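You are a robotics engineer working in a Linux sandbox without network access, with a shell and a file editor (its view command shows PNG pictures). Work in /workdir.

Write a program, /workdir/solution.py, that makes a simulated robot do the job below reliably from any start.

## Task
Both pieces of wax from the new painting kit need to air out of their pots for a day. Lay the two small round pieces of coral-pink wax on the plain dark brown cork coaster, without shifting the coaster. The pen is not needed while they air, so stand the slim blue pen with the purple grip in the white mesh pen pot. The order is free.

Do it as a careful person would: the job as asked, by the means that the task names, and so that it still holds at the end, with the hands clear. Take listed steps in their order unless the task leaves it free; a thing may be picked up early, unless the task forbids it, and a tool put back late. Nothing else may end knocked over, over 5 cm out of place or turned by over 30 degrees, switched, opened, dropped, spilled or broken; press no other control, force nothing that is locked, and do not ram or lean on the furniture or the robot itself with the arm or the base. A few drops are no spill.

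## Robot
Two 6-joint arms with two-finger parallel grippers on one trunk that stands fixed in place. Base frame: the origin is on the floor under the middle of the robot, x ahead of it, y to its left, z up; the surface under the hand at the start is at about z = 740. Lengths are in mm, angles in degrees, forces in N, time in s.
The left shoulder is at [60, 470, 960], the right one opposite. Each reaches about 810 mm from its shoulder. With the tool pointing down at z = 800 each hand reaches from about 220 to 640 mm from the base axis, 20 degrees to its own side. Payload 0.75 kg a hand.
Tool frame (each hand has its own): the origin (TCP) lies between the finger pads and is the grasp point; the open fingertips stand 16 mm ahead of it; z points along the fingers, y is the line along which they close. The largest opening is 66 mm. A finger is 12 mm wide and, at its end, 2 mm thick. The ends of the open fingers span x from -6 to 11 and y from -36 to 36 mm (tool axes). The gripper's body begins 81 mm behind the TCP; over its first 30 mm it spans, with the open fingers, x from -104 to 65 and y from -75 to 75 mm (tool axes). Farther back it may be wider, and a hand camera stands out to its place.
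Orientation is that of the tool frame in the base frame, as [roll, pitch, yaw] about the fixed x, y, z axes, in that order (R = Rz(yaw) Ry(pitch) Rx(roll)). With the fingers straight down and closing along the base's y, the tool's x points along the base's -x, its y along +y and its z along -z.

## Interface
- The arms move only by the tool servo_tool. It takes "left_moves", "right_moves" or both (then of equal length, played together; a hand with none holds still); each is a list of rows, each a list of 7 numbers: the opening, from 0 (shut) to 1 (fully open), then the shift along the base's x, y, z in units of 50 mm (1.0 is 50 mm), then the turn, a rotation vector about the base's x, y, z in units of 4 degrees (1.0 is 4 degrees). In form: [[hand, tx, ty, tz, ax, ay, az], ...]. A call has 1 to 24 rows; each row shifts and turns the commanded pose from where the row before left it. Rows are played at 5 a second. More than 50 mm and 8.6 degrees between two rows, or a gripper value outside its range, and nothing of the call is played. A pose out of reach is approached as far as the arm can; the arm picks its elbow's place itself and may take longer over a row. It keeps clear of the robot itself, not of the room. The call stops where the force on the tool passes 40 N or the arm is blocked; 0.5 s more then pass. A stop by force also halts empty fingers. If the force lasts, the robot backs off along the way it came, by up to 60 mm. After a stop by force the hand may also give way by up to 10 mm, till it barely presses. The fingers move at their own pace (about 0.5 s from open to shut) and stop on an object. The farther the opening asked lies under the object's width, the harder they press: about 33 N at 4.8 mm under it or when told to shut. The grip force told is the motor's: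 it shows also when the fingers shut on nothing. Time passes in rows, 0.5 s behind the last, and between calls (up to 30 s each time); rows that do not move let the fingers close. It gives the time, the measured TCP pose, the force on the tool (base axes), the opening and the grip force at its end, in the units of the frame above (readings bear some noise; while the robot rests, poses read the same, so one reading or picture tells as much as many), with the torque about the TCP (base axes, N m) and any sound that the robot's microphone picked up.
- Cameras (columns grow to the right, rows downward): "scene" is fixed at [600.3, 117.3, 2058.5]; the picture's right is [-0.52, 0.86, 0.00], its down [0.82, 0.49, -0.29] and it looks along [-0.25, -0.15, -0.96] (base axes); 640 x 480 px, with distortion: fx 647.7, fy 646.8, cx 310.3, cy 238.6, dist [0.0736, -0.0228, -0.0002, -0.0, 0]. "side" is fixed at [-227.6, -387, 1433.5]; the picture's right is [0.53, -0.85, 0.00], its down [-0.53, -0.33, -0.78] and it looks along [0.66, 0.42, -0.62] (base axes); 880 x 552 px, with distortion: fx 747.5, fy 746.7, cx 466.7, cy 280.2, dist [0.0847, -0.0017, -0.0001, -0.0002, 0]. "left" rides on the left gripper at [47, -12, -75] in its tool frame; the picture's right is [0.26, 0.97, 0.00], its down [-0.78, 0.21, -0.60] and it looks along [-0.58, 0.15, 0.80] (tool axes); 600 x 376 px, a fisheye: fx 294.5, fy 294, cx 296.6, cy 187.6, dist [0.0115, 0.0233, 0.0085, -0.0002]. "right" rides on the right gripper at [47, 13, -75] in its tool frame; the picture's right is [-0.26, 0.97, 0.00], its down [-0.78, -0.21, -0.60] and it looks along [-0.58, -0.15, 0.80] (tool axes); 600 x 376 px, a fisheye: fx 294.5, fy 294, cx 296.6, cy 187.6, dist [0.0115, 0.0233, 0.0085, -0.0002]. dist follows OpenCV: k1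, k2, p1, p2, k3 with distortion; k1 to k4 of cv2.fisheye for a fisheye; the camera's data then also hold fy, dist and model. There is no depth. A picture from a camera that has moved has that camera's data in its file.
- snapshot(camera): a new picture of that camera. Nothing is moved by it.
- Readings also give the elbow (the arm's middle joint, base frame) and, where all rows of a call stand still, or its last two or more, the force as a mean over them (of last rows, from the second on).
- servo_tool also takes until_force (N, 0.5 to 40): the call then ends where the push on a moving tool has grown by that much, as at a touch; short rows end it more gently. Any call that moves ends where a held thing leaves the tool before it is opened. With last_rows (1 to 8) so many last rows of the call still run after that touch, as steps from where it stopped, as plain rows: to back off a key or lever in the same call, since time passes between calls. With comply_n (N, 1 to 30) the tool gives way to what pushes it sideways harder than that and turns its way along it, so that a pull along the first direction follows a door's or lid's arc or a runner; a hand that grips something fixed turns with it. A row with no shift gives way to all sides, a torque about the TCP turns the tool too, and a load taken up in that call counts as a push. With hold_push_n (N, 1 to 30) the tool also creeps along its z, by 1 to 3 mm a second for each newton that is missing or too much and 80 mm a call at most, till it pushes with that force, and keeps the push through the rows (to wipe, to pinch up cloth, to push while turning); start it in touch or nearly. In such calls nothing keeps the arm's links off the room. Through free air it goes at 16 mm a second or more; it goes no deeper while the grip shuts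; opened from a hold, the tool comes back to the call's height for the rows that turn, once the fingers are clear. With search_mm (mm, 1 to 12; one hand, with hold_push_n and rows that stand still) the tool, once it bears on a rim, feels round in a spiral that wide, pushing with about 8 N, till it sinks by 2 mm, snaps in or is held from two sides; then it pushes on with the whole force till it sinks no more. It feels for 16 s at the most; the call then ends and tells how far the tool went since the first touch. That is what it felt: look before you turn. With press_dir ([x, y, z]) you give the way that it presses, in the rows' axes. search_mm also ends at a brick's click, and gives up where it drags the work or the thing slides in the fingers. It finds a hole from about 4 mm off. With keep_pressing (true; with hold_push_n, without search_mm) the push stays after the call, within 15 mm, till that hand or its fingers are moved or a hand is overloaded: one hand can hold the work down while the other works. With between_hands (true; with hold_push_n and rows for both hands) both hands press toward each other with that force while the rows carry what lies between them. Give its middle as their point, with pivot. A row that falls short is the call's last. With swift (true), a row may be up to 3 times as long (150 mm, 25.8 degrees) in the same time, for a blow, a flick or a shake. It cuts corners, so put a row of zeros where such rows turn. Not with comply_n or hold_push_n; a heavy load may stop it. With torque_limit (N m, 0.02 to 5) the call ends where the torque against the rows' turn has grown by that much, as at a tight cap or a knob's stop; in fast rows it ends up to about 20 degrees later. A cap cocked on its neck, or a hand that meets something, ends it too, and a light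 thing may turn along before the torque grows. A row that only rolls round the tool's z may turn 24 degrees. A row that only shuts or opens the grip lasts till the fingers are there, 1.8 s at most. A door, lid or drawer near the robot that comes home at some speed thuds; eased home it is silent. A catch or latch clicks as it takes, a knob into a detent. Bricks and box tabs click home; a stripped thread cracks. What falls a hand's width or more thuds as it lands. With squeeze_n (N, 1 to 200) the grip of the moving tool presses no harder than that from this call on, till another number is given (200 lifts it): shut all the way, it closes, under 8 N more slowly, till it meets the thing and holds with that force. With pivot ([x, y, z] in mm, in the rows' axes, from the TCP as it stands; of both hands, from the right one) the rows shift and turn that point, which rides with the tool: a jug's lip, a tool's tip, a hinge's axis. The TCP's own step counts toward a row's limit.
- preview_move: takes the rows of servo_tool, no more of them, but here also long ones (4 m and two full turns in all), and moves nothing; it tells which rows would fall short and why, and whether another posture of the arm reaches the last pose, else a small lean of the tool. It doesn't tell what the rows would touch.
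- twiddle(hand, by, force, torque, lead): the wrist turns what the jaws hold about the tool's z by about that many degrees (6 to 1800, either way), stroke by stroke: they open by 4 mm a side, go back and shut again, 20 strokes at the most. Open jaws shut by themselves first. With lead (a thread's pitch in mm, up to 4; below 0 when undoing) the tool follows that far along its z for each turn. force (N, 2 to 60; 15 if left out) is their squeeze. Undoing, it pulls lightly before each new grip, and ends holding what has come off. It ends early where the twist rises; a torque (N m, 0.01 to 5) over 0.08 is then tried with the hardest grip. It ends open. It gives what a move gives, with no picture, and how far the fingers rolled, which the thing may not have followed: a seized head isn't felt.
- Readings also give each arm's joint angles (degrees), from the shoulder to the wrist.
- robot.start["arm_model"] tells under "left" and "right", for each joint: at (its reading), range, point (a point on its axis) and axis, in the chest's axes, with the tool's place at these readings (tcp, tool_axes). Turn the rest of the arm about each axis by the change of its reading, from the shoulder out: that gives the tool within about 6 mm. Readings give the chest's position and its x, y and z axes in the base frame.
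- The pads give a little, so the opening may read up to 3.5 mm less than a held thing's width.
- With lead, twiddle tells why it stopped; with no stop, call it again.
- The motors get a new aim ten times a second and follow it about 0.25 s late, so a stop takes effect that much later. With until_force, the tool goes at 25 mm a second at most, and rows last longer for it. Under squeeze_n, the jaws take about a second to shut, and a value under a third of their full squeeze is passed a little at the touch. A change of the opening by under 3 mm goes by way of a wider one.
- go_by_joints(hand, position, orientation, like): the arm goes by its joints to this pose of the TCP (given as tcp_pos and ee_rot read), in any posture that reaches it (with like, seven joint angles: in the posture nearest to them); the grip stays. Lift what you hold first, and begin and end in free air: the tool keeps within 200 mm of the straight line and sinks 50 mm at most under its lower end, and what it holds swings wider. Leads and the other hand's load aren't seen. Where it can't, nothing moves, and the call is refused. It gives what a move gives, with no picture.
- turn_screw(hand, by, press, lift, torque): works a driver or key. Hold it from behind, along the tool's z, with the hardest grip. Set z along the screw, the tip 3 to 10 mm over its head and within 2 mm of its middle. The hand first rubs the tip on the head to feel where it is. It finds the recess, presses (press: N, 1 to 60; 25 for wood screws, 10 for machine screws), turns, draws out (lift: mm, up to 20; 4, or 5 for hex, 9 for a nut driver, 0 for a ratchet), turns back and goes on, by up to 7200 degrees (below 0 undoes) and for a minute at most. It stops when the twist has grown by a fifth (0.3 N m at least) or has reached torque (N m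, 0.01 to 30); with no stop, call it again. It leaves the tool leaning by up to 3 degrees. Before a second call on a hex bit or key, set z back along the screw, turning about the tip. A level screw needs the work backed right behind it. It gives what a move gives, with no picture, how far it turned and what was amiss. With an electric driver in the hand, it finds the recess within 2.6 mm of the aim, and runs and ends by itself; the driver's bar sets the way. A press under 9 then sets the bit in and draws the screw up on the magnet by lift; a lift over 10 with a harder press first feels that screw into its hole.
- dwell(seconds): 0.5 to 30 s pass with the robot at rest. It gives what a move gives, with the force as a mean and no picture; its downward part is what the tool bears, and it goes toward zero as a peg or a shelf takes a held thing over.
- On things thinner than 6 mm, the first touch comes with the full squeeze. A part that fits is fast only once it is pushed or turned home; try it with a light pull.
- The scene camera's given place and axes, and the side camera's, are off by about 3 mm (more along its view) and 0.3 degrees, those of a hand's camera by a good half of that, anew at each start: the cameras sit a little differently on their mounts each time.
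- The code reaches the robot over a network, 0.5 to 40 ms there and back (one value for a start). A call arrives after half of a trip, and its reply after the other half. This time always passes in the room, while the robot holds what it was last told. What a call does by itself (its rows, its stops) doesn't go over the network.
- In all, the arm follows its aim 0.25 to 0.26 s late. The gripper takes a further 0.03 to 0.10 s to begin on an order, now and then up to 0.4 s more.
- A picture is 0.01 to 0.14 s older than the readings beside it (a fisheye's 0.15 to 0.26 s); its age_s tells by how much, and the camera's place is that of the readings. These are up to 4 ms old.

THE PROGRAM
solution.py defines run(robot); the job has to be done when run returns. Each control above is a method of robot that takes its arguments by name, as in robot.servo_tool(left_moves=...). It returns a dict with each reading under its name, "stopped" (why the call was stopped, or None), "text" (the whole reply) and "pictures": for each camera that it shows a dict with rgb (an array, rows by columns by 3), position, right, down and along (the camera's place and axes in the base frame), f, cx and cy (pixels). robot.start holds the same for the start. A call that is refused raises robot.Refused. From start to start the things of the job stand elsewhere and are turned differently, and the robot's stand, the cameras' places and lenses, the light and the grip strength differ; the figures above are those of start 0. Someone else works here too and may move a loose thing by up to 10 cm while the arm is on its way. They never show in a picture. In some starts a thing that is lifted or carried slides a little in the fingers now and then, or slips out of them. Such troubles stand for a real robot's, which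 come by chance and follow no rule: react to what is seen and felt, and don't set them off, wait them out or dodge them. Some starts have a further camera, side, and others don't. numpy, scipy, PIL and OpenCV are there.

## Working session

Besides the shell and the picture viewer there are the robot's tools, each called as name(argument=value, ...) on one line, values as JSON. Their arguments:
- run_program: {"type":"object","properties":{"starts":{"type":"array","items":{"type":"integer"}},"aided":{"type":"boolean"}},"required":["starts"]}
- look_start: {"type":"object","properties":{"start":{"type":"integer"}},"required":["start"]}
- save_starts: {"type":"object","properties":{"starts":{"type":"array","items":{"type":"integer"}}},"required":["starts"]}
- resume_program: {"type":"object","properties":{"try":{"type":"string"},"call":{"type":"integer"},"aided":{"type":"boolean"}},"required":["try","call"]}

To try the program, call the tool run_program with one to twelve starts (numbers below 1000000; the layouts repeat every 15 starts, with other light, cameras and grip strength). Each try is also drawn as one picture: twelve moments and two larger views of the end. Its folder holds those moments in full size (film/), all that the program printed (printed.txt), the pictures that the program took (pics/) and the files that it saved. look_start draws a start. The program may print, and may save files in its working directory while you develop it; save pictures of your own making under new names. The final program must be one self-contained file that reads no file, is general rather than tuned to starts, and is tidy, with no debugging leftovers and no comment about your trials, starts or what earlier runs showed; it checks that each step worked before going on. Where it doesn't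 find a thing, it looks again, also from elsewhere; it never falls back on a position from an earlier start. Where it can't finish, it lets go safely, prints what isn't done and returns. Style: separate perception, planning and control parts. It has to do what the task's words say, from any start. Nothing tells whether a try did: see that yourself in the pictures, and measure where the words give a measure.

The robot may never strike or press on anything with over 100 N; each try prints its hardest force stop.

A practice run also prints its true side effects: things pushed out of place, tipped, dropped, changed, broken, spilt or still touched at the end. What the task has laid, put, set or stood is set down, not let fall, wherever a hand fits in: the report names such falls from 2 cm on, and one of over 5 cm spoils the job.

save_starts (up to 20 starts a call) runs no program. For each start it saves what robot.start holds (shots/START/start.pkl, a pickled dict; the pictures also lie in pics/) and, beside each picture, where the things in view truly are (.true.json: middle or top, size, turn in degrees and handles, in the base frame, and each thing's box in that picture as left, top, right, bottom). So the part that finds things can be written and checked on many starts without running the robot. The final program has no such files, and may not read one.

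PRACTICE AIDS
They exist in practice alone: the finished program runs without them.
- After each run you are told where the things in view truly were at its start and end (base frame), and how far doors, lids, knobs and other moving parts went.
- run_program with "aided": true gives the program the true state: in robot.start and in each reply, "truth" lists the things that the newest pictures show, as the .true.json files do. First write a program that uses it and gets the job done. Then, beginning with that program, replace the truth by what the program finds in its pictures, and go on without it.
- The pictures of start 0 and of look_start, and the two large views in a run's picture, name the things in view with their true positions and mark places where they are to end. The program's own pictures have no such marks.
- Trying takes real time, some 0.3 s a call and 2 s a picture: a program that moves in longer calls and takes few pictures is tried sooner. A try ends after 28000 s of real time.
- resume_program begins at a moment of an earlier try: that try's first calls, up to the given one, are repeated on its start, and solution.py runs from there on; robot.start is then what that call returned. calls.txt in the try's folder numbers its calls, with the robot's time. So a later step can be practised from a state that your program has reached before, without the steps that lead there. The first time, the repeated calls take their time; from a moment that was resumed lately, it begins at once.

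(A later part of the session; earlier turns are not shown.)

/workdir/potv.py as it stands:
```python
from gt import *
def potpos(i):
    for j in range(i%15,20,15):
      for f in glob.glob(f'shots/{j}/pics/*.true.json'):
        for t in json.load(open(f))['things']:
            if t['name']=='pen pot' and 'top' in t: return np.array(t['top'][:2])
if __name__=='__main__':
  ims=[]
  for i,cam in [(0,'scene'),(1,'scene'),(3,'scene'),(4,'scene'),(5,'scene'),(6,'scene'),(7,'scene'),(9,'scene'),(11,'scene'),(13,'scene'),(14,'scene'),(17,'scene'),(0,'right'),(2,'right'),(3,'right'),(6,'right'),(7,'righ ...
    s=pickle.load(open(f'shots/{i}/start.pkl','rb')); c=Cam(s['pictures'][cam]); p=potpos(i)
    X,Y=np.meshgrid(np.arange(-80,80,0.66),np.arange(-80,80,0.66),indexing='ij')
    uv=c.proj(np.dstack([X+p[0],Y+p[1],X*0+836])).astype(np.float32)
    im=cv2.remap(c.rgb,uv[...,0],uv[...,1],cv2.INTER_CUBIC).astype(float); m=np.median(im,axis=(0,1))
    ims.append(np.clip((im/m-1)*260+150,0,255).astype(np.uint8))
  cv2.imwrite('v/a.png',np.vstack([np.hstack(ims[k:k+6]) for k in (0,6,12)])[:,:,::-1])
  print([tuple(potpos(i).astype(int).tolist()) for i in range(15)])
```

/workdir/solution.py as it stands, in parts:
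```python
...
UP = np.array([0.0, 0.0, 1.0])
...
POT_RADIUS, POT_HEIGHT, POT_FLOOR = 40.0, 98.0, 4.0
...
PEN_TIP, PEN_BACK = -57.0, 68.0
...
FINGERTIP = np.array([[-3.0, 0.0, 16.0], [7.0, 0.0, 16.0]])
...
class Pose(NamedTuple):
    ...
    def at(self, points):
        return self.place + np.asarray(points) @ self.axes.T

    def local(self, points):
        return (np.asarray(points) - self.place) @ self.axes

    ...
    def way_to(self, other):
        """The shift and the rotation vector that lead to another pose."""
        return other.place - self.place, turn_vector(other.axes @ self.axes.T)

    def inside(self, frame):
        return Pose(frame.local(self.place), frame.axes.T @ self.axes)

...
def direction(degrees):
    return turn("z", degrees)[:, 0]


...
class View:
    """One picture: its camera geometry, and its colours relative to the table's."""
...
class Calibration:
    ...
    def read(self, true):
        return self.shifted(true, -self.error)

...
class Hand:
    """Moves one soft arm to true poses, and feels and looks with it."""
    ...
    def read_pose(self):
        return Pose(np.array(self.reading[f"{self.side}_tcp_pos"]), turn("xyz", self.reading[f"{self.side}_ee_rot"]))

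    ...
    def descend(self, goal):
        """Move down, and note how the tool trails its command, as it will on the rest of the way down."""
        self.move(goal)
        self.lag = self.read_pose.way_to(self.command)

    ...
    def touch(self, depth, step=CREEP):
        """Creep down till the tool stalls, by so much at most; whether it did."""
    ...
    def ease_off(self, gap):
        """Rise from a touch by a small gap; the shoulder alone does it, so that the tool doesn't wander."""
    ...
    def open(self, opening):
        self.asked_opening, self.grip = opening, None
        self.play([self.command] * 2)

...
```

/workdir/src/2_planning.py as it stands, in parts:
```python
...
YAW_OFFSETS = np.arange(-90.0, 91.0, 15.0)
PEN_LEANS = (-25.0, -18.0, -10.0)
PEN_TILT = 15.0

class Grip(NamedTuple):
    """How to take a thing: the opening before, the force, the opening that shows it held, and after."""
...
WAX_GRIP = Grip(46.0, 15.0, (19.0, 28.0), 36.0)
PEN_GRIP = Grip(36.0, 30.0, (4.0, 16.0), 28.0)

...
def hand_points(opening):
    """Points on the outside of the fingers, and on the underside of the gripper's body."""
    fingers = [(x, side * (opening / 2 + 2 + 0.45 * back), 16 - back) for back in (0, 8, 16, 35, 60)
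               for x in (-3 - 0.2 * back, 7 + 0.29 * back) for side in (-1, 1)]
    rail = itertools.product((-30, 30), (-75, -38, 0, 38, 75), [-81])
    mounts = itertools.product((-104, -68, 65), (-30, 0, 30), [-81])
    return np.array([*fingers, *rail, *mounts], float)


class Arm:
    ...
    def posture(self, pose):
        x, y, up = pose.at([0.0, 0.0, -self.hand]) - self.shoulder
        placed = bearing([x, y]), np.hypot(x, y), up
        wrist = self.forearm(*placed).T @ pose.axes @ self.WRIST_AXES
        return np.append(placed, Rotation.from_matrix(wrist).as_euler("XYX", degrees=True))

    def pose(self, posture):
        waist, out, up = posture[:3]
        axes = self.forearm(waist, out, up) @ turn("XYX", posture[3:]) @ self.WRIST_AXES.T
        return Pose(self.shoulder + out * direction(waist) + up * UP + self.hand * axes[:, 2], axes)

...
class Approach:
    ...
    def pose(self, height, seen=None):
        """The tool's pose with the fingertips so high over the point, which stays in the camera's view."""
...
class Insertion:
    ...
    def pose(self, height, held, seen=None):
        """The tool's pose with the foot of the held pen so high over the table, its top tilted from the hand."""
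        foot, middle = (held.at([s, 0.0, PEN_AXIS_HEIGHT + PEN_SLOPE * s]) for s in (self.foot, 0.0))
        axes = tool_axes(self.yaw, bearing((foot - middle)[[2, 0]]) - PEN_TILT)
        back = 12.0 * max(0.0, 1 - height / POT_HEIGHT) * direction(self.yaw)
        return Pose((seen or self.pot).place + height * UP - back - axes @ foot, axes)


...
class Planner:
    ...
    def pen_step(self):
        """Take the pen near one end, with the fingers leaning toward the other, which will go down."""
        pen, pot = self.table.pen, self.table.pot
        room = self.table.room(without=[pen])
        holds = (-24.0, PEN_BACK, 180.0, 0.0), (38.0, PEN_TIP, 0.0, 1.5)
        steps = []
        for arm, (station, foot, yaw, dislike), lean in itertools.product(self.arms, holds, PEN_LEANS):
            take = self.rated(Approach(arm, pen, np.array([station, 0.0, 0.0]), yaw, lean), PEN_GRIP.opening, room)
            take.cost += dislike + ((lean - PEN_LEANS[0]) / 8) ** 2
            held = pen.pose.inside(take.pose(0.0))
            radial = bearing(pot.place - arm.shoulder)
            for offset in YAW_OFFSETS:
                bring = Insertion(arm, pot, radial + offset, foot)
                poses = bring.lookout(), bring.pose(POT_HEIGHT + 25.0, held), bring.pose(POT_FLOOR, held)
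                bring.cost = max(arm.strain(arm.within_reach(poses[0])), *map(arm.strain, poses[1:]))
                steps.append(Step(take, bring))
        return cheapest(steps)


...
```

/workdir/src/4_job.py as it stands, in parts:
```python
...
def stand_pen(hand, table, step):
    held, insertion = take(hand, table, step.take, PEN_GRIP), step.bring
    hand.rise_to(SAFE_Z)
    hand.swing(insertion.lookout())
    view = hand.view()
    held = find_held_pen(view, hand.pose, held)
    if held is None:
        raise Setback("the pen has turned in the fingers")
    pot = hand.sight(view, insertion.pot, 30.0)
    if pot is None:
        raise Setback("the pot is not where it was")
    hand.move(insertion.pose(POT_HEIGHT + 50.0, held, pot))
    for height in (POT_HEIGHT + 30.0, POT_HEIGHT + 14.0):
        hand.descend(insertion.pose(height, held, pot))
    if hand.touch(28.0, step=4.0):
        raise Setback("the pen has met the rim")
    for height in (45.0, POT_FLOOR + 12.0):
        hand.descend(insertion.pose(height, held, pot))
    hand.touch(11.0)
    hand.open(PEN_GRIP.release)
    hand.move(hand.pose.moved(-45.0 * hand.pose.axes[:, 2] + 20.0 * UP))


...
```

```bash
                set_down(hand, origin, LOOKOUT_HEIGHT)
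            elif hand.grip:
                set_down(hand, origin, carry_height(table, hand, origin.pose(CARRY_HEIGHT)))
            return
        except Setback as setback:
            print(f"Putting it back was cut short: {setback}")


def park(hand):
    """Take a hand up and out of the overhead camera's view."""
    for _ in range(3):
        try:
            hand.rise_to(SAFE_Z)
            hand.swing(hand.arm.rest)
            return
        except Setback as setback:
            print(f"Parking was cut short: {setback}")


def undone(table):
    laid = sum(table.laid(wax) for wax in table.waxes)
    return ([f"{WAX_COUNT - laid} of the wax pieces not seen on the coaster"] * (laid < WAX_COUNT)
            + ["the pen not seen in the pot"] * (not table.pen_in_pot))


def run(robot):
    arms = [Arm(robot.start, side) for side in ("left", "right")]
    hands = {arm: Hand(robot, arm) for arm in arms}
    for hand in hands.values():
        park(hand)
    table, failed = survey(robot, hands), []
    for _ in range(MOST_STEPS):
        steps = Planner(arms, table, failed).steps()
        if not steps or len(failed) >= MOST_SETBACKS:
            break
        step = steps[len(failed) // 2 % len(steps)]
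        hand = hands[step.take.arm]
        try:
            (stand_pen if step.take.anchor is table.pen else lay_wax)(hand, table, step)
        except Setback as setback:
            print(f"Setback with the {step.take.anchor.kind}: {setback}")
            failed.append(step.take)
            put_back(hand, table, step)
        park(hand)
        table = survey(robot, hands)
    print("Not done: " + "; ".join(undone(table)) if undone(table) else "Done.")
E
./build.sh && cat > tplan.py <<'E'
import sys,pickle,time,numpy as np
import solution as S
from gt import alltruth
from potv import potpos
np.set_printoptions(precision=0,suppress=True,linewidth=200)
def truth_table(i):
    s=pickle.load(open(f'shots/{i}/start.pkl','rb')); T=alltruth(i)
    t=S.Table.__new__(S.Table); t.clutter=np.zeros(t.GRID.shape[:2],bool); t.pen_in_pot=False
    mk=lambda k,n:[S.Sighting(k,np.array([*x['centre'][:2],740.]),x['yaw'] if k=='pen' else 0.) for x in T if x['name']==n]
    v=S.Table(S.View(s['pictures']['scene']))
    t.waxes=mk('wax','piece of pink wax'); t.coaster=(mk('coaster','round cork coaster')+[v.coaster])[0]; t.pen=(mk('pen','blue drill pen')+[v.pen])[0]; t.pot=S.Sighting('pot',np.array([*potpos(i),740.]))
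    for x in T:
        if 'centre' in x and 'size' in x and 'pen' not in x['name']: t.clutter|=S.apart(t.GRID,x['centre'])<x['size'][0]/2
    return s,t
def desc(st):
    a=st.take; b=st.bring; arm=a.arm
    rad=lambda ap,y:(y-S.bearing(ap.place-arm.shoulder)+180)%360-180
    o=f"{a.anchor.kind} {a.anchor.place[:2]} {arm.side[0]} lean {a.lean:.0f} yo {rad(a.anchor,a.yaw+a.anchor.heading):.0f} c{a.cost:.1f} q{arm.posture(a.pose(0))[1:]}"
    if isinstance(b,S.Approach): return o+f" -> {b.anchor.kind} {b.anchor.place[:2]} {b.point[:2]} yo {rad(b.anchor,b.yaw):.0f} c{b.cost:.1f} q{arm.posture(b.pose(0))[1:]}"
    return o+f" st {a.point[0]} -> {b.pot.place[:2]} yo {rad(b.pot,b.yaw):.0f} c{b.cost:.1f} q{arm.posture(b.pose(4,a.anchor.pose.inside(a.pose(0))))[1:]}"
if __name__=='__main__':
  for i in range(int(sys.argv[1]),int(sys.argv[2])):
    s,t=truth_table(i); arms=[S.Arm(s,x) for x in('left','right')]; t0=time.time()
    print('layout',i,len(t.waxes))
    for k in range(5):
        st=S.Planner(arms,t,[]).steps()
        if not st: break
        st=st[0]; print('  ',desc(st))
        if st.take.anchor.kind=='pen': t.pen=None
        else: st.take.anchor.place=st.bring.anchor.pose.at(st.bring.point)
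    if t.pen or not all(t.laid(w) for w in t.waxes): print('   UNDONE')
  print(time.time()-t0)
E
python3 tplan.py 0 15
```

```text
layout 0 2
   wax [ 373. -118.] r lean 16 yo -45 c2.1 q[433. -11. -22.  35.  67.] -> coaster [435.  30.] [-13. -13.] yo 0 c2.3 q[552.  -6.  -0.  49.   0.]
   wax [420. 184.] l lean 8 yo -15 c0.4 q[434.  -5.  -4.  37.  19.] -> coaster [435.  30.] [13. 13.] yo -45 c3.2 q[559.  -0.  -7.  62.  52.]
   pen [ 345. -235.] r lean -25 yo 20 c0.0 q[478. -23.  -7.  73. -12.] st -24.0 -> [ 521. -271.] yo -90 c2.4 q[522.  14. -46.  82. 122.]
layout 1 2
   wax [342. -82.] l lean 16 yo 0 c3.8 q[564. -11.   0.  51.  -0.] -> coaster [422. 101.] [ 13. -13.] yo 0 c1.4 q[479.  -6.  -0.  35.   0.]
   wax [325. 114.] l lean 0 yo 0 c0.0 q[446.  -4.   0.  46.   0.] -> coaster [422. 101.] [-13.  13.] yo 0 c0.0 q[501.   1.  -0.  55.  -0.]
   pen [ 276. -193.] r lean -25 yo -38 c0.1 q[446. -23.  13.  67.  22.] st -24.0 -> [ 575. -232.] yo -60 c2.3 q[511.  14. -57.  59. 106.]
layout 2 2
   wax [ 333. -136.] l lean 24 yo 0 c9.2 q[582. -20.  -0.  48.   0.] -> coaster [411. 197.] [ 13. -13.] yo -60 c4.5 q[427. -15. -37.  39.  98.]
   wax [374. 299.] l lean 0 yo -15 c0.2 q[359.  -4.  -0.  35.  15.] -> coaster [411. 197.] [-13.  13.] yo 0 c0.0 q[429.   1.   0.  45.   0.]
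   pen [345. -35.] r lean -25 yo -146 c6.4 q[420. -23.  40.  27. 102.] st 38.0 -> [ 482. -118.] yo -75 c2.5 q[531.   7. -55.  74. 114.]
layout 3 2
   wax [358. -68.] r lean 8 yo 0 c0.3 q[474.  -6.   0.  42.  -0.] -> coaster [288.  60.] [ -0. -18.] yo 0 c0.4 q[534.  -1.   0.  53.  -1.]
   wax [350. 218.] l lean 0 yo 0 c0.0 q[386.  -4.  -0.  38.  -0.] -> coaster [288.  60.] [ 0. 18.] yo 0 c0.0 q[456.   1.   0.  48.   1.]
   pen [ 354. -299.] r lean -10 yo 143 c8.4 q[ 293.   -7.  -20.   21. -117.] st -24.0 -> [ 473. -197.] yo -90 c2.9 q[525. -31. -57.  90. 128.]
layout 4 2
   wax [304. 285.] l lean 0 yo 0 c0.8 q[308.  -4.   0.  29.   0.] -> coaster [411. 265.] [ 13. -13.] yo 0 c0.0 q[426.   1.  -0.  44.  -1.]
   wax [277.  40.] l lean 0 yo 15 c0.1 q[483.  -4.   0.  52. -15.] -> coaster [411. 265.] [-13.  13.] yo 0 c0.0 q[391.   1.  -0.  40.   1.]
   pen [385. -56.] r lean -10 yo -9 c10.9 q[588.  -7.   1.  85.   8.] st -24.0 -> [ 592. -134.] yo -45 c3.4 q[521. -31. -82.  50. 114.]
layout 5 2
   wax [405. -82.] l lean 24 yo 0 c6.0 q[568. -20.   0.  43.  -0.] -> coaster [370. 129.] [ 13. -13.] yo 60 c4.4 q[443. -15.  35.  41. -95.]
   wax [484. 287.] l lean 0 yo 0 c0.0 q[464.  -4.  -0.  49.   0.] -> coaster [370. 129.] [-13.  13.] yo 0 c0.0 q[445.   1.   0.  47.  -0.]
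   pen [ 290. -161.] r lean -25 yo -20 c0.2 q[493. -23.   7.  76.  13.] st -24.0 -> [ 541. -220.] yo -75 c2.3 q[523.  14. -52.  71. 113.]
layout 6 2
   wax [300. -26.] l lean 8 yo 0 c0.3 q[524.  -5.  -0.  51.   0.] -> coaster [320. 139.] [ 13. -13.] yo 0 c0.5 q[412.  -0.  -0.  34.   0.]
   wax [382. 267.] l lean 0 yo 0 c0.0 q[383.  -4.   0.  38.   0.] -> coaster [320. 139.] [-13.  13.] yo 0 c0.0 q[405.   1.  -0.  41.  -0.]
   pen [ 266. -163.] r lean -25 yo 2 c0.0 q[483. -23.  -1.  75.  -1.] st -24.0 -> [ 498. -201.] yo -75 c2.5 q[497.  14. -53.  69. 117.]
layout 7 2
   wax [441. -34.] l lean 24 yo 0 c3.7 q[549. -20.   0.  39.  -0.] -> coaster [418. 185.] [18.  0.] yo 60 c4.4 q[434. -15.  36.  40. -95.]
   wax [300. 204.] l lean 0 yo 0 c0.1 q[360.  -4.  -0.  35.  -0.] -> coaster [418. 185.] [-18.   0.] yo 15 c0.0 q[446.   1.   0.  47. -16.]
   pen [ 325. -125.] r lean -10 yo 93 c5.8 q[438.  -7. -14.  47. -73.] st 38.0 -> [ 497. -163.] yo -75 c3.2 q[518. -40. -68.  80. 125.]
layout 8 2
   wax [325. -29.] l lean 8 yo 0 c0.5 q[538.  -6.   0.  54.   0.] -> coaster [331. 104.] [ 13. -13.] yo 0 c0.3 q[446.  -1.  -0.  39.   0.]
   wax [333. 220.] l lean 0 yo 0 c0.0 q[372.  -4.  -0.  37.  -0.] -> coaster [331. 104.] [-13.  13.] yo 0 c0.0 q[440.   1.  -0.  46.  -0.]
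   pen [ 318. -166.] r lean -25 yo 34 c1.6 q[509. -23. -11.  77. -22.] st 38.0 -> [ 437. -195.] yo -90 c2.7 q[491.   7. -49.  81. 128.]
layout 9 2
   wax [ 372. -130.] r lean 8 yo 15 c0.4 q[436.  -6.   4.  37. -19.] -> coaster [368.  39.] [-13. -13.] yo 0 c1.2 q[551.  -1.  -0.  57.   0.]
   wax [414. 154.] l lean 0 yo 0 c0.0 q[477.  -4.  -0.  51.   0.] -> coaster [368.  39.] [13. 13.] yo -45 c0.3 q[528.   1.  -0.  60.  47.]
   pen [ 358. -239.] r lean -25 yo 36 c1.6 q[486. -23. -12.  73. -22.] st 38.0 -> [ 558. -252.] yo -75 c2.5 q[525.   7. -55.  73. 115.]
layout 10 2
   wax [351. -42.] l lean 16 yo 0 c1.3 q[533. -11.  -0.  44.   0.] -> coaster [467.  38.] [-13.  13.] yo 0 c1.3 q[520.  -6.   0.  42.  -0.]
   wax [431. 140.] l lean 16 yo 30 c1.8 q[449. -11.  16.  34. -46.] -> coaster [467.  38.] [ 13. -13.] yo 0 c2.7 q[556.  -6.  -0.  50.   0.]
   pen [ 310. -176.] r lean -25 yo -62 c1.8 q[461. -23.  20.  65.  36.] st 38.0 -> [ 644. -288.] yo -45 c2.4 q[515.   7. -65.  47. 100.]
layout 11 2
   wax [357. -45.] l lean 16 yo 0 c1.5 q[539. -11.  -0.  45.   0.] -> coaster [383. 101.] [ 13. -13.] yo 30 c1.7 q[461.  -6.  15.  36. -44.]
   wax [483. 245.] l lean 0 yo 0 c0.0 q[481.  -4.   0.  52.   0.] -> coaster [383. 101.] [-13.  13.] yo 0 c0.0 q[475.   1.  -0.  51.  -0.]
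   pen [ 307. -174.] r lean -18 yo 36 c2.4 q[474. -14.  -9.  66. -23.] st 38.0 -> [ 682. -186.] yo -30 c3.7 q[545. -14. -75.  34.  94.]
layout 12 2
   wax [429. -39.] l lean 16 yo 0 c5.2 q[573. -11.   0.  54.   0.] -> coaster [306. 160.] [ 13. -13.] yo -60 c2.6 q[389.  -6. -26.  35.  89.]
   wax [395. 142.] l lean 0 yo 0 c0.0 q[471.  -4.   0.  50.  -0.] -> coaster [306. 160.] [-13.  13.] yo 0 c0.0 q[380.   1.  -0.  38.  -0.]
   pen [ 324. -121.] r lean -25 yo -28 c0.4 q[541. -23.   9.  84.  19.] st -24.0 -> [ 528. -165.] yo -60 c2.3 q[503.  14. -58.  58. 107.]
layout 13 2
   wax [394.  39.] l lean 8 yo 0 c0.3 q[518.  -5.  -0.  50.   0.] -> coaster [335. 137.] [ 13. -13.] yo 0 c0.4 q[423.  -0.  -0.  36.   0.]
   wax [406. 253.] l lean 0 yo 0 c0.0 q[410.  -4.  -0.  41.   0.] -> coaster [335. 137.] [-13.  13.] yo 0 c0.0 q[416.   1.   0.  43.  -0.]
   pen [400. -92.] r lean -18 yo -162 c4.9 q[424. -14.  15.  26. 146.] st -24.0 -> [ 547. -165.] yo -60 c2.7 q[514.  -6. -65.  61. 112.]
layout 14 2
   wax [305. 185.] l lean 0 yo 0 c0.0 q[378.  -4.   0.  37.  -0.] -> coaster [385. 172.] [ 13. -13.] yo 0 c0.0 q[461.   1.   0.  49.  -0.]
   wax [286.  30.] l lean 0 yo 0 c0.0 q[497.  -4.   0.  54.  -0.] -> coaster [385. 172.] [-13.  13.] yo 0 c0.0 q[425.   1.   0.  44.   0.]
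   pen [ 286. -229.] r lean -25 yo 49 c1.9 q[425. -23. -16.  63. -26.] st 38.0 -> [ 517. -208.] yo -75 c2.6 q[509.   7. -56.  72. 117.]
1.3966922760009766
```

```bash
cd /workdir && python3 - <<'E'
p=open('src/2_planning.py').read()
p=p.replace("PEN_LEANS = (-25.0, -18.0, -10.0)\nPEN_TILT = 15.0","PEN_LEANS = (-30.0, -24.0, -17.0, -10.0)\nPEN_TILT = 19.0")
p=p.replace("PEN_GRIP = Grip(36.0, 30.0, (4.0, 16.0), 28.0)","PEN_GRIP = Grip(36.0, 30.0, (4.0, 16.0), 24.0)")
p=p.replace("for back in (0, 8, 16, 35, 60)","for back in range(0, 81, 5)")
p=p.replace("back = 12.0 * max(0.0, 1 - height / POT_HEIGHT) * direction(self.yaw)\n        return Pose((seen or self.pot).place + height * UP - back - axes @ foot, axes)\n",
'''back = 16.0 * max(0.0, 1 - height / POT_HEIGHT) * direction(self.yaw)
        return Pose((seen or self.pot).place + height * UP - back - axes @ foot, axes)

    def lowest(self, held):
        """The least height of the foot at which the opened fingers still clear the rim."""
        points = self.pose(POT_FLOOR, held).at(hand_points(PEN_GRIP.release)) - self.pot.place
        over_rim = np.abs(np.hypot(points[:, 0], points[:, 1]) - POT_RADIUS) < 5.0
        return POT_FLOOR + np.max(POT_HEIGHT + 4.0 - points[over_rim, 2], initial=0.0)
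''')
p=p.replace("holds = (-24.0, PEN_BACK, 180.0, 0.0), (38.0, PEN_TIP, 0.0, 1.5)","holds = (-25.0, PEN_BACK, 180.0, 0.0), (41.0, PEN_TIP, 0.0, 1.5)")
p=p.replace("take.cost += dislike + ((lean - PEN_LEANS[0]) / 8) ** 2","take.cost += dislike + ((lean - PEN_LEANS[0]) / 9) ** 2")
open('src/2_planning.py','w').write(p)
p=open('src/4_job.py').read()
p=p.replace('''    for height in (45.0, POT_FLOOR + 12.0):
        hand.descend(insertion.pose(height, held, pot))
    hand.touch(11.0)
''','''    for height in (45.0, insertion.lowest(held) + 12.0):
        hand.descend(insertion.pose(height, held, pot))
    if hand.touch(11.0):
        hand.ease_off(1.0)
''')
open('src/4_job.py','w').write(p)
p=open('tplan.py').read()
p=p.replace('''c{b.cost:.1f} q{arm.posture(b.pose(4,''','''c{b.cost:.1f} low {b.lowest(a.anchor.pose.inside(a.pose(0))):.0f} q{arm.posture(b.pose(4,''')
open('tplan.py','w').write(p)
E
./build.sh; python3 tplan.py 0 15 | grep pen
cat > dev.py <<'E'


# ---- development logging ----
import pickle as _pk
_LOG = []
_run = run
def _fmt(v): return np.array2string(np.asarray(v, float), precision=1, suppress_small=True, separator=',').replace(' ', '')
_OUT = []
def _say(*a): _OUT.append(' '.join(str(x) for x in a))
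def _wrap(cls, name, after):
    f = getattr(cls, name)
    def g(self, *a, **k):
        try:
            r = f(self, *a, **k)
        except Setback as e:
            _say(name, 'SETBACK', e); raise
        after(self, r, *a, **k)
        return r
    setattr(cls, name, g)
def _h(s): return f"{s.reading['clock']:.0f} {s.side[0]}"
def _mv(n):
    def after(s, r, goal):
        d, w = goal.way_to(s.pose)
        _say(_h(s), n, _fmt(goal.place), 'err', _fmt(d), _fmt(w), 'F', _fmt(s.reading[s.side + '_force']), 'op', s.opening)
    return after
_wrap(Hand, 'swing', _mv('swing')); _wrap(Hand, 'move', _mv('move'))
_wrap(Hand, 'touch', lambda s, r, *a, **k: _say(_h(s), 'touch', r, _fmt(s.pose.place), 'tipz', round(float(s.pose.at(FINGERTIP)[:, 2].min()), 1), 'F', _fmt(s.reading[s.side + '_force'])))
_wrap(Hand, 'ease_off', lambda s, r, *a: _say(_h(s), 'eased', _fmt(s.pose.place)))
_wrap(Hand, 'close', lambda s, r, *a: _say(_h(s), 'closed', s.opening, s.reading[s.side + '_finger_force'], _fmt(s.pose.place)))
_wrap(Hand, 'open', lambda s, r, *a: _say(_h(s), 'opened', s.opening, _fmt(s.pose.place)))
_wrap(Hand, 'calibrate', lambda s, r, *a: _say(_h(s), 'calib', _fmt(s.calibration.error), [p[3].kind for p in s.calibration.pairs]))
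_wrap(Hand, 'sight', lambda s, r, v, m, w: _say(_h(s), 'sight', m.kind, r and (_fmt(r.place - m.place), round(r.heading - m.heading, 1), round(float(r.quality), 2), 'tool', _fmt(s.pose.local(r.place))), 'cal', _fmt(s.calibration.error)))
_pl = Hand.play
def _play(s, poses, **k):
    try: _pl(s, poses, **k)
    finally: _LOG.append(('play', s.side, s.reading['clock'], s.command.place, s.read_pose.place, s.reading[s.side + '_force'], s.opening, s.reading['stopped']))
Hand.play = _play
_hv = Hand.view
def _view(s):
    v = _hv(s); _LOG[-1][2].update(side=s.side, read=tuple(s.read_pose), true=tuple(s.pose), holding=s.grip and tuple(s.grip)); return v
Hand.view = _view
def take_view(robot, camera):
    r = robot.snapshot(camera=camera); _LOG.append(('pic', camera, dict(picture=r['pictures'][camera]))); _say('   pic', sum(e[0] == 'pic' for e in _LOG) - 1, camera)
    return View(r['pictures'][camera])
_fh = find_held_pen
def find_held_pen(view, tool, held):
    r = _fh(view, tool, held); _LOG[-1][2].update(held=tuple(held))
    _say('held pen', r and [_fmt(x) for x in held.way_to(r)]); return r
_sv = survey
def survey(robot, hands):
    t = _sv(robot, hands)
    _say('survey', *[f"{x.kind}{_fmt(x.place)}q{x.quality:.2f}" for x in t.landmarks + [t.pot] if x], t.pen and round(t.pen.heading), 'inpot', t.pen_in_pot); return t
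_tk = take
def take(hand, table, a, grip):
    _say('TAKE', a.anchor.kind, hand.side, 'lean', a.lean, 'yaw', round(a.yaw + a.anchor.heading), _fmt(a.point), 'cost', round(a.cost, 1)); return _tk(hand, table, a, grip)
def run(robot):
    try: _run(robot)
    finally:
        open('dev.txt', 'w').write('\n'.join(_OUT) + '\n'); _pk.dump(_LOG, open('dev.pkl', 'wb'))
E
cat > build.sh <<'E'
#!/bin/sh
cd /workdir; cat src/[0-9]*.py > solution.py; cp solution.py clean.py
[ "$1" = dev ] && cat dev.py >> solution.py
python3 -c "import solution"
E
./build.sh dev
```

```text
   pen [ 345. -235.] r lean -30 yo 20 c0.0 q[495. -32.  -7.  80. -11.] st -25.0 -> [ 521. -271.] yo 45 c2.0 low 4 q[427.  36.  56.  39. -98.]
   pen [ 276. -193.] r lean -30 yo -38 c0.1 q[461. -32.  14.  73.  20.] st -25.0 -> [ 575. -232.] yo -45 c1.5 low 4 q[492.  36. -48.  44.  86.]
   pen [345. -35.] r lean -30 yo -146 c6.3 q[407. -31.  55.  26.  86.] st 41.0 -> [ 482. -118.] yo -60 c2.0 low 4 q[498.  32. -51.  57. 102.]
   pen [ 354. -299.] r lean -10 yo 143 c9.9 q[ 292.   -7.  -20.   20. -117.] st -25.0 -> [ 473. -197.] yo -90 c2.8 low 11 q[522. -19. -55.  87. 127.]
   pen [385. -56.] r lean -24 yo 171 c10.2 q[ 401.  -22.  -19.   15. -151.] st 41.0 -> [ 592. -134.] yo -30 c2.3 low 4 q[510.  16. -61.  32.  84.]
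   pen [ 290. -161.] r lean -30 yo -20 c0.0 q[510. -32.   8.  83.  12.] st -25.0 -> [ 541. -220.] yo 45 c1.7 low 4 q[467.  35.  51.  42. -91.]
   pen [ 266. -163.] r lean -30 yo 2 c0.0 q[501. -32.  -1.  82.  -1.] st -25.0 -> [ 498. -201.] yo -45 c1.9 low 4 q[439.  36. -54.  40.  95.]
   pen [ 325. -125.] r lean -10 yo 93 c7.2 q[439.  -7. -14.  47. -73.] st 41.0 -> [ 497. -163.] yo -75 c3.0 low 8 q[517. -26. -65.  78. 123.]
   pen [ 318. -166.] r lean -30 yo 34 c1.6 q[527. -32. -12.  84. -21.] st 41.0 -> [ 437. -195.] yo -90 c2.4 low 4 q[484.  32. -43.  75. 124.]
   pen [ 358. -239.] r lean -30 yo 36 c1.6 q[503. -32. -13.  80. -21.] st 41.0 -> [ 558. -252.] yo -60 c2.0 low 4 q[492.  32. -52.  56. 103.]
   pen [ 310. -176.] r lean -30 yo -62 c1.8 q[474. -32.  22.  71.  34.] st 41.0 -> [ 644. -288.] yo -30 c1.5 low 4 q[505.  32. -49.  33.  73.]
   pen [ 307. -174.] r lean -24 yo 36 c2.0 q[494. -22. -11.  74. -22.] st 41.0 -> [ 682. -186.] yo -15 c4.9 low 4 q[547.  16. -38.  23.  48.]
   pen [ 324. -121.] r lean -24 yo -28 c0.7 q[539. -22.   9.  83.  19.] st -25.0 -> [ 528. -165.] yo -60 c2.1 low 4 q[506.  21. -54.  57. 103.]
   pen [400. -92.] r lean -17 yo -162 c6.0 q[426. -13.  14.  27. 147.] st -25.0 -> [ 547. -165.] yo -60 c2.5 low 7 q[516.   2. -62.  60. 109.]
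   pen [ 286. -229.] r lean -30 yo -131 c2.7 q[264. -32.  76.  29.  37.] st -25.0 -> [ 517. -208.] yo -45 c1.8 low 4 q[452.  36. -53.  41.  93.]
```

run_program(starts=[0], aided=true)

```text
start 0: the program crashed; ended at 290 s after 326 calls; force stops 0; side effects: none; picture: runs/005_start0/film.png
truly, at the start (base frame, mm): piece of pink wax middle [420.0, 184.0, 743.0], turned 92.0 degrees; round cork coaster middle [435.0, 30.0, 742.0], turned 42.0 degrees; piece of pink wax middle [373.0, -118.0, 743.0], turned 35.0 degrees; blue drill pen middle [345.0, -235.0, 746.0], turned -121.0 degrees; pen pot top [521.0, -271.0, 744.0], turned -126.0 degrees; pen pot middle [521.0, -271.0, 789.0], turned -126.0 degrees; clear wax pot middle [548.0, 140.0, 747.0], turned -90.0 degrees; white drill tray middle [570.0, 35.0, 745.0], turned -96.0 degrees; lid of the clear wax pot middle [420.0, 250.0, 744.0], turned -90.0 degrees; multi-placer of the blue drill pen middle [314.0, -286.0, 744.0], turned -121.0 degrees; clear wax pot middle [565.0, 185.0, 747.0], turned -90.0 degrees; small glazed dish middle [552.0, -78.0, 748.0], turned -90.0 degrees; lid of the clear wax pot middle [450.0, 300.0, 744.0], turned -90.0 degrees; pink drill pen middle [400.0, -450.0, 746.0], turned -90.0 degrees; long drawstring middle [638.0, 209.0, 747.0]; cream drawstring pouch middle [598.0, 278.0, 753.0]
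truly, at the end (base frame, mm): piece of pink wax middle [423.0, 37.0, 748.0], turned 94.0 degrees; round cork coaster middle [434.0, 30.0, 742.0], turned 41.0 degrees; piece of pink wax middle [451.0, 21.0, 748.0], turned 64.0 degrees; blue drill pen middle [526.0, -275.0, 799.0], turned 166.0 degrees; pen pot top [521.0, -271.0, 744.0], turned -126.0 degrees; pink drill pen middle [400.0, -450.0, 746.0], turned -90.0 degrees; multi-placer of the pink drill pen middle [400.0, -510.0, 744.0], turned -90.0 degrees; lid of the clear wax pot middle [450.0, 300.0, 744.0], turned -90.0 degrees; lid of the clear wax pot middle [420.0, 250.0, 744.0], turned -90.0 degrees; green drill tray middle [550.0, -520.0, 745.0], turned -82.0 degrees; pen pot middle [521.0, -271.0, 789.0], turned -126.0 degrees; multi-placer of the blue drill pen middle [492.0, -266.0, 751.0], turned 166.0 degrees; sponge middle [575.0, 600.0, 756.0]; gummed plywood gem blank middle [560.0, -645.0, 742.0], turned -90.0 degrees; cream drawstring pouch middle [598.0, 278.0, 753.0]; clear wax pot middle [565.0, 185.0, 747.0], turned -90.0 degrees
truly, parts that move: upper arm of the tweezers turns from 0 (shut) to 3 (open) degrees: -0 at the start, -0 to -0 on the way, -0 at the end
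Setback with the wax: the fingers don't get round the wax
Setback with the wax: the fingers don't get round the wax
Traceback (most recent call last):
  File "solution.py", line 1168, in run
    try: _run(robot)
         ~~~~^^^^^^^
  File "solution.py", line 1111, in run
    print("Not done: " + "; ".join(undone(table)) if undone(table) else "Done.")
                                                     ~~~~~~^^^^^^^
  File "solution.py", line 1087, in undone
    return ([f"{WAX_COUNT - laid} of the wax pieces not seen on the coaster"] * (laid < WAX_COUNT)
            ~~~~~~~~~~~~~~~~~~~~~~~~~~~~~~~~~~~~~~~~~~~~~~~~~~~~~~~~~~~~~~~~~~^~~~~~~~~~~~~~~~~~~~
TypeError: can't multiply sequence by non-int of type 'numpy.bool'
```

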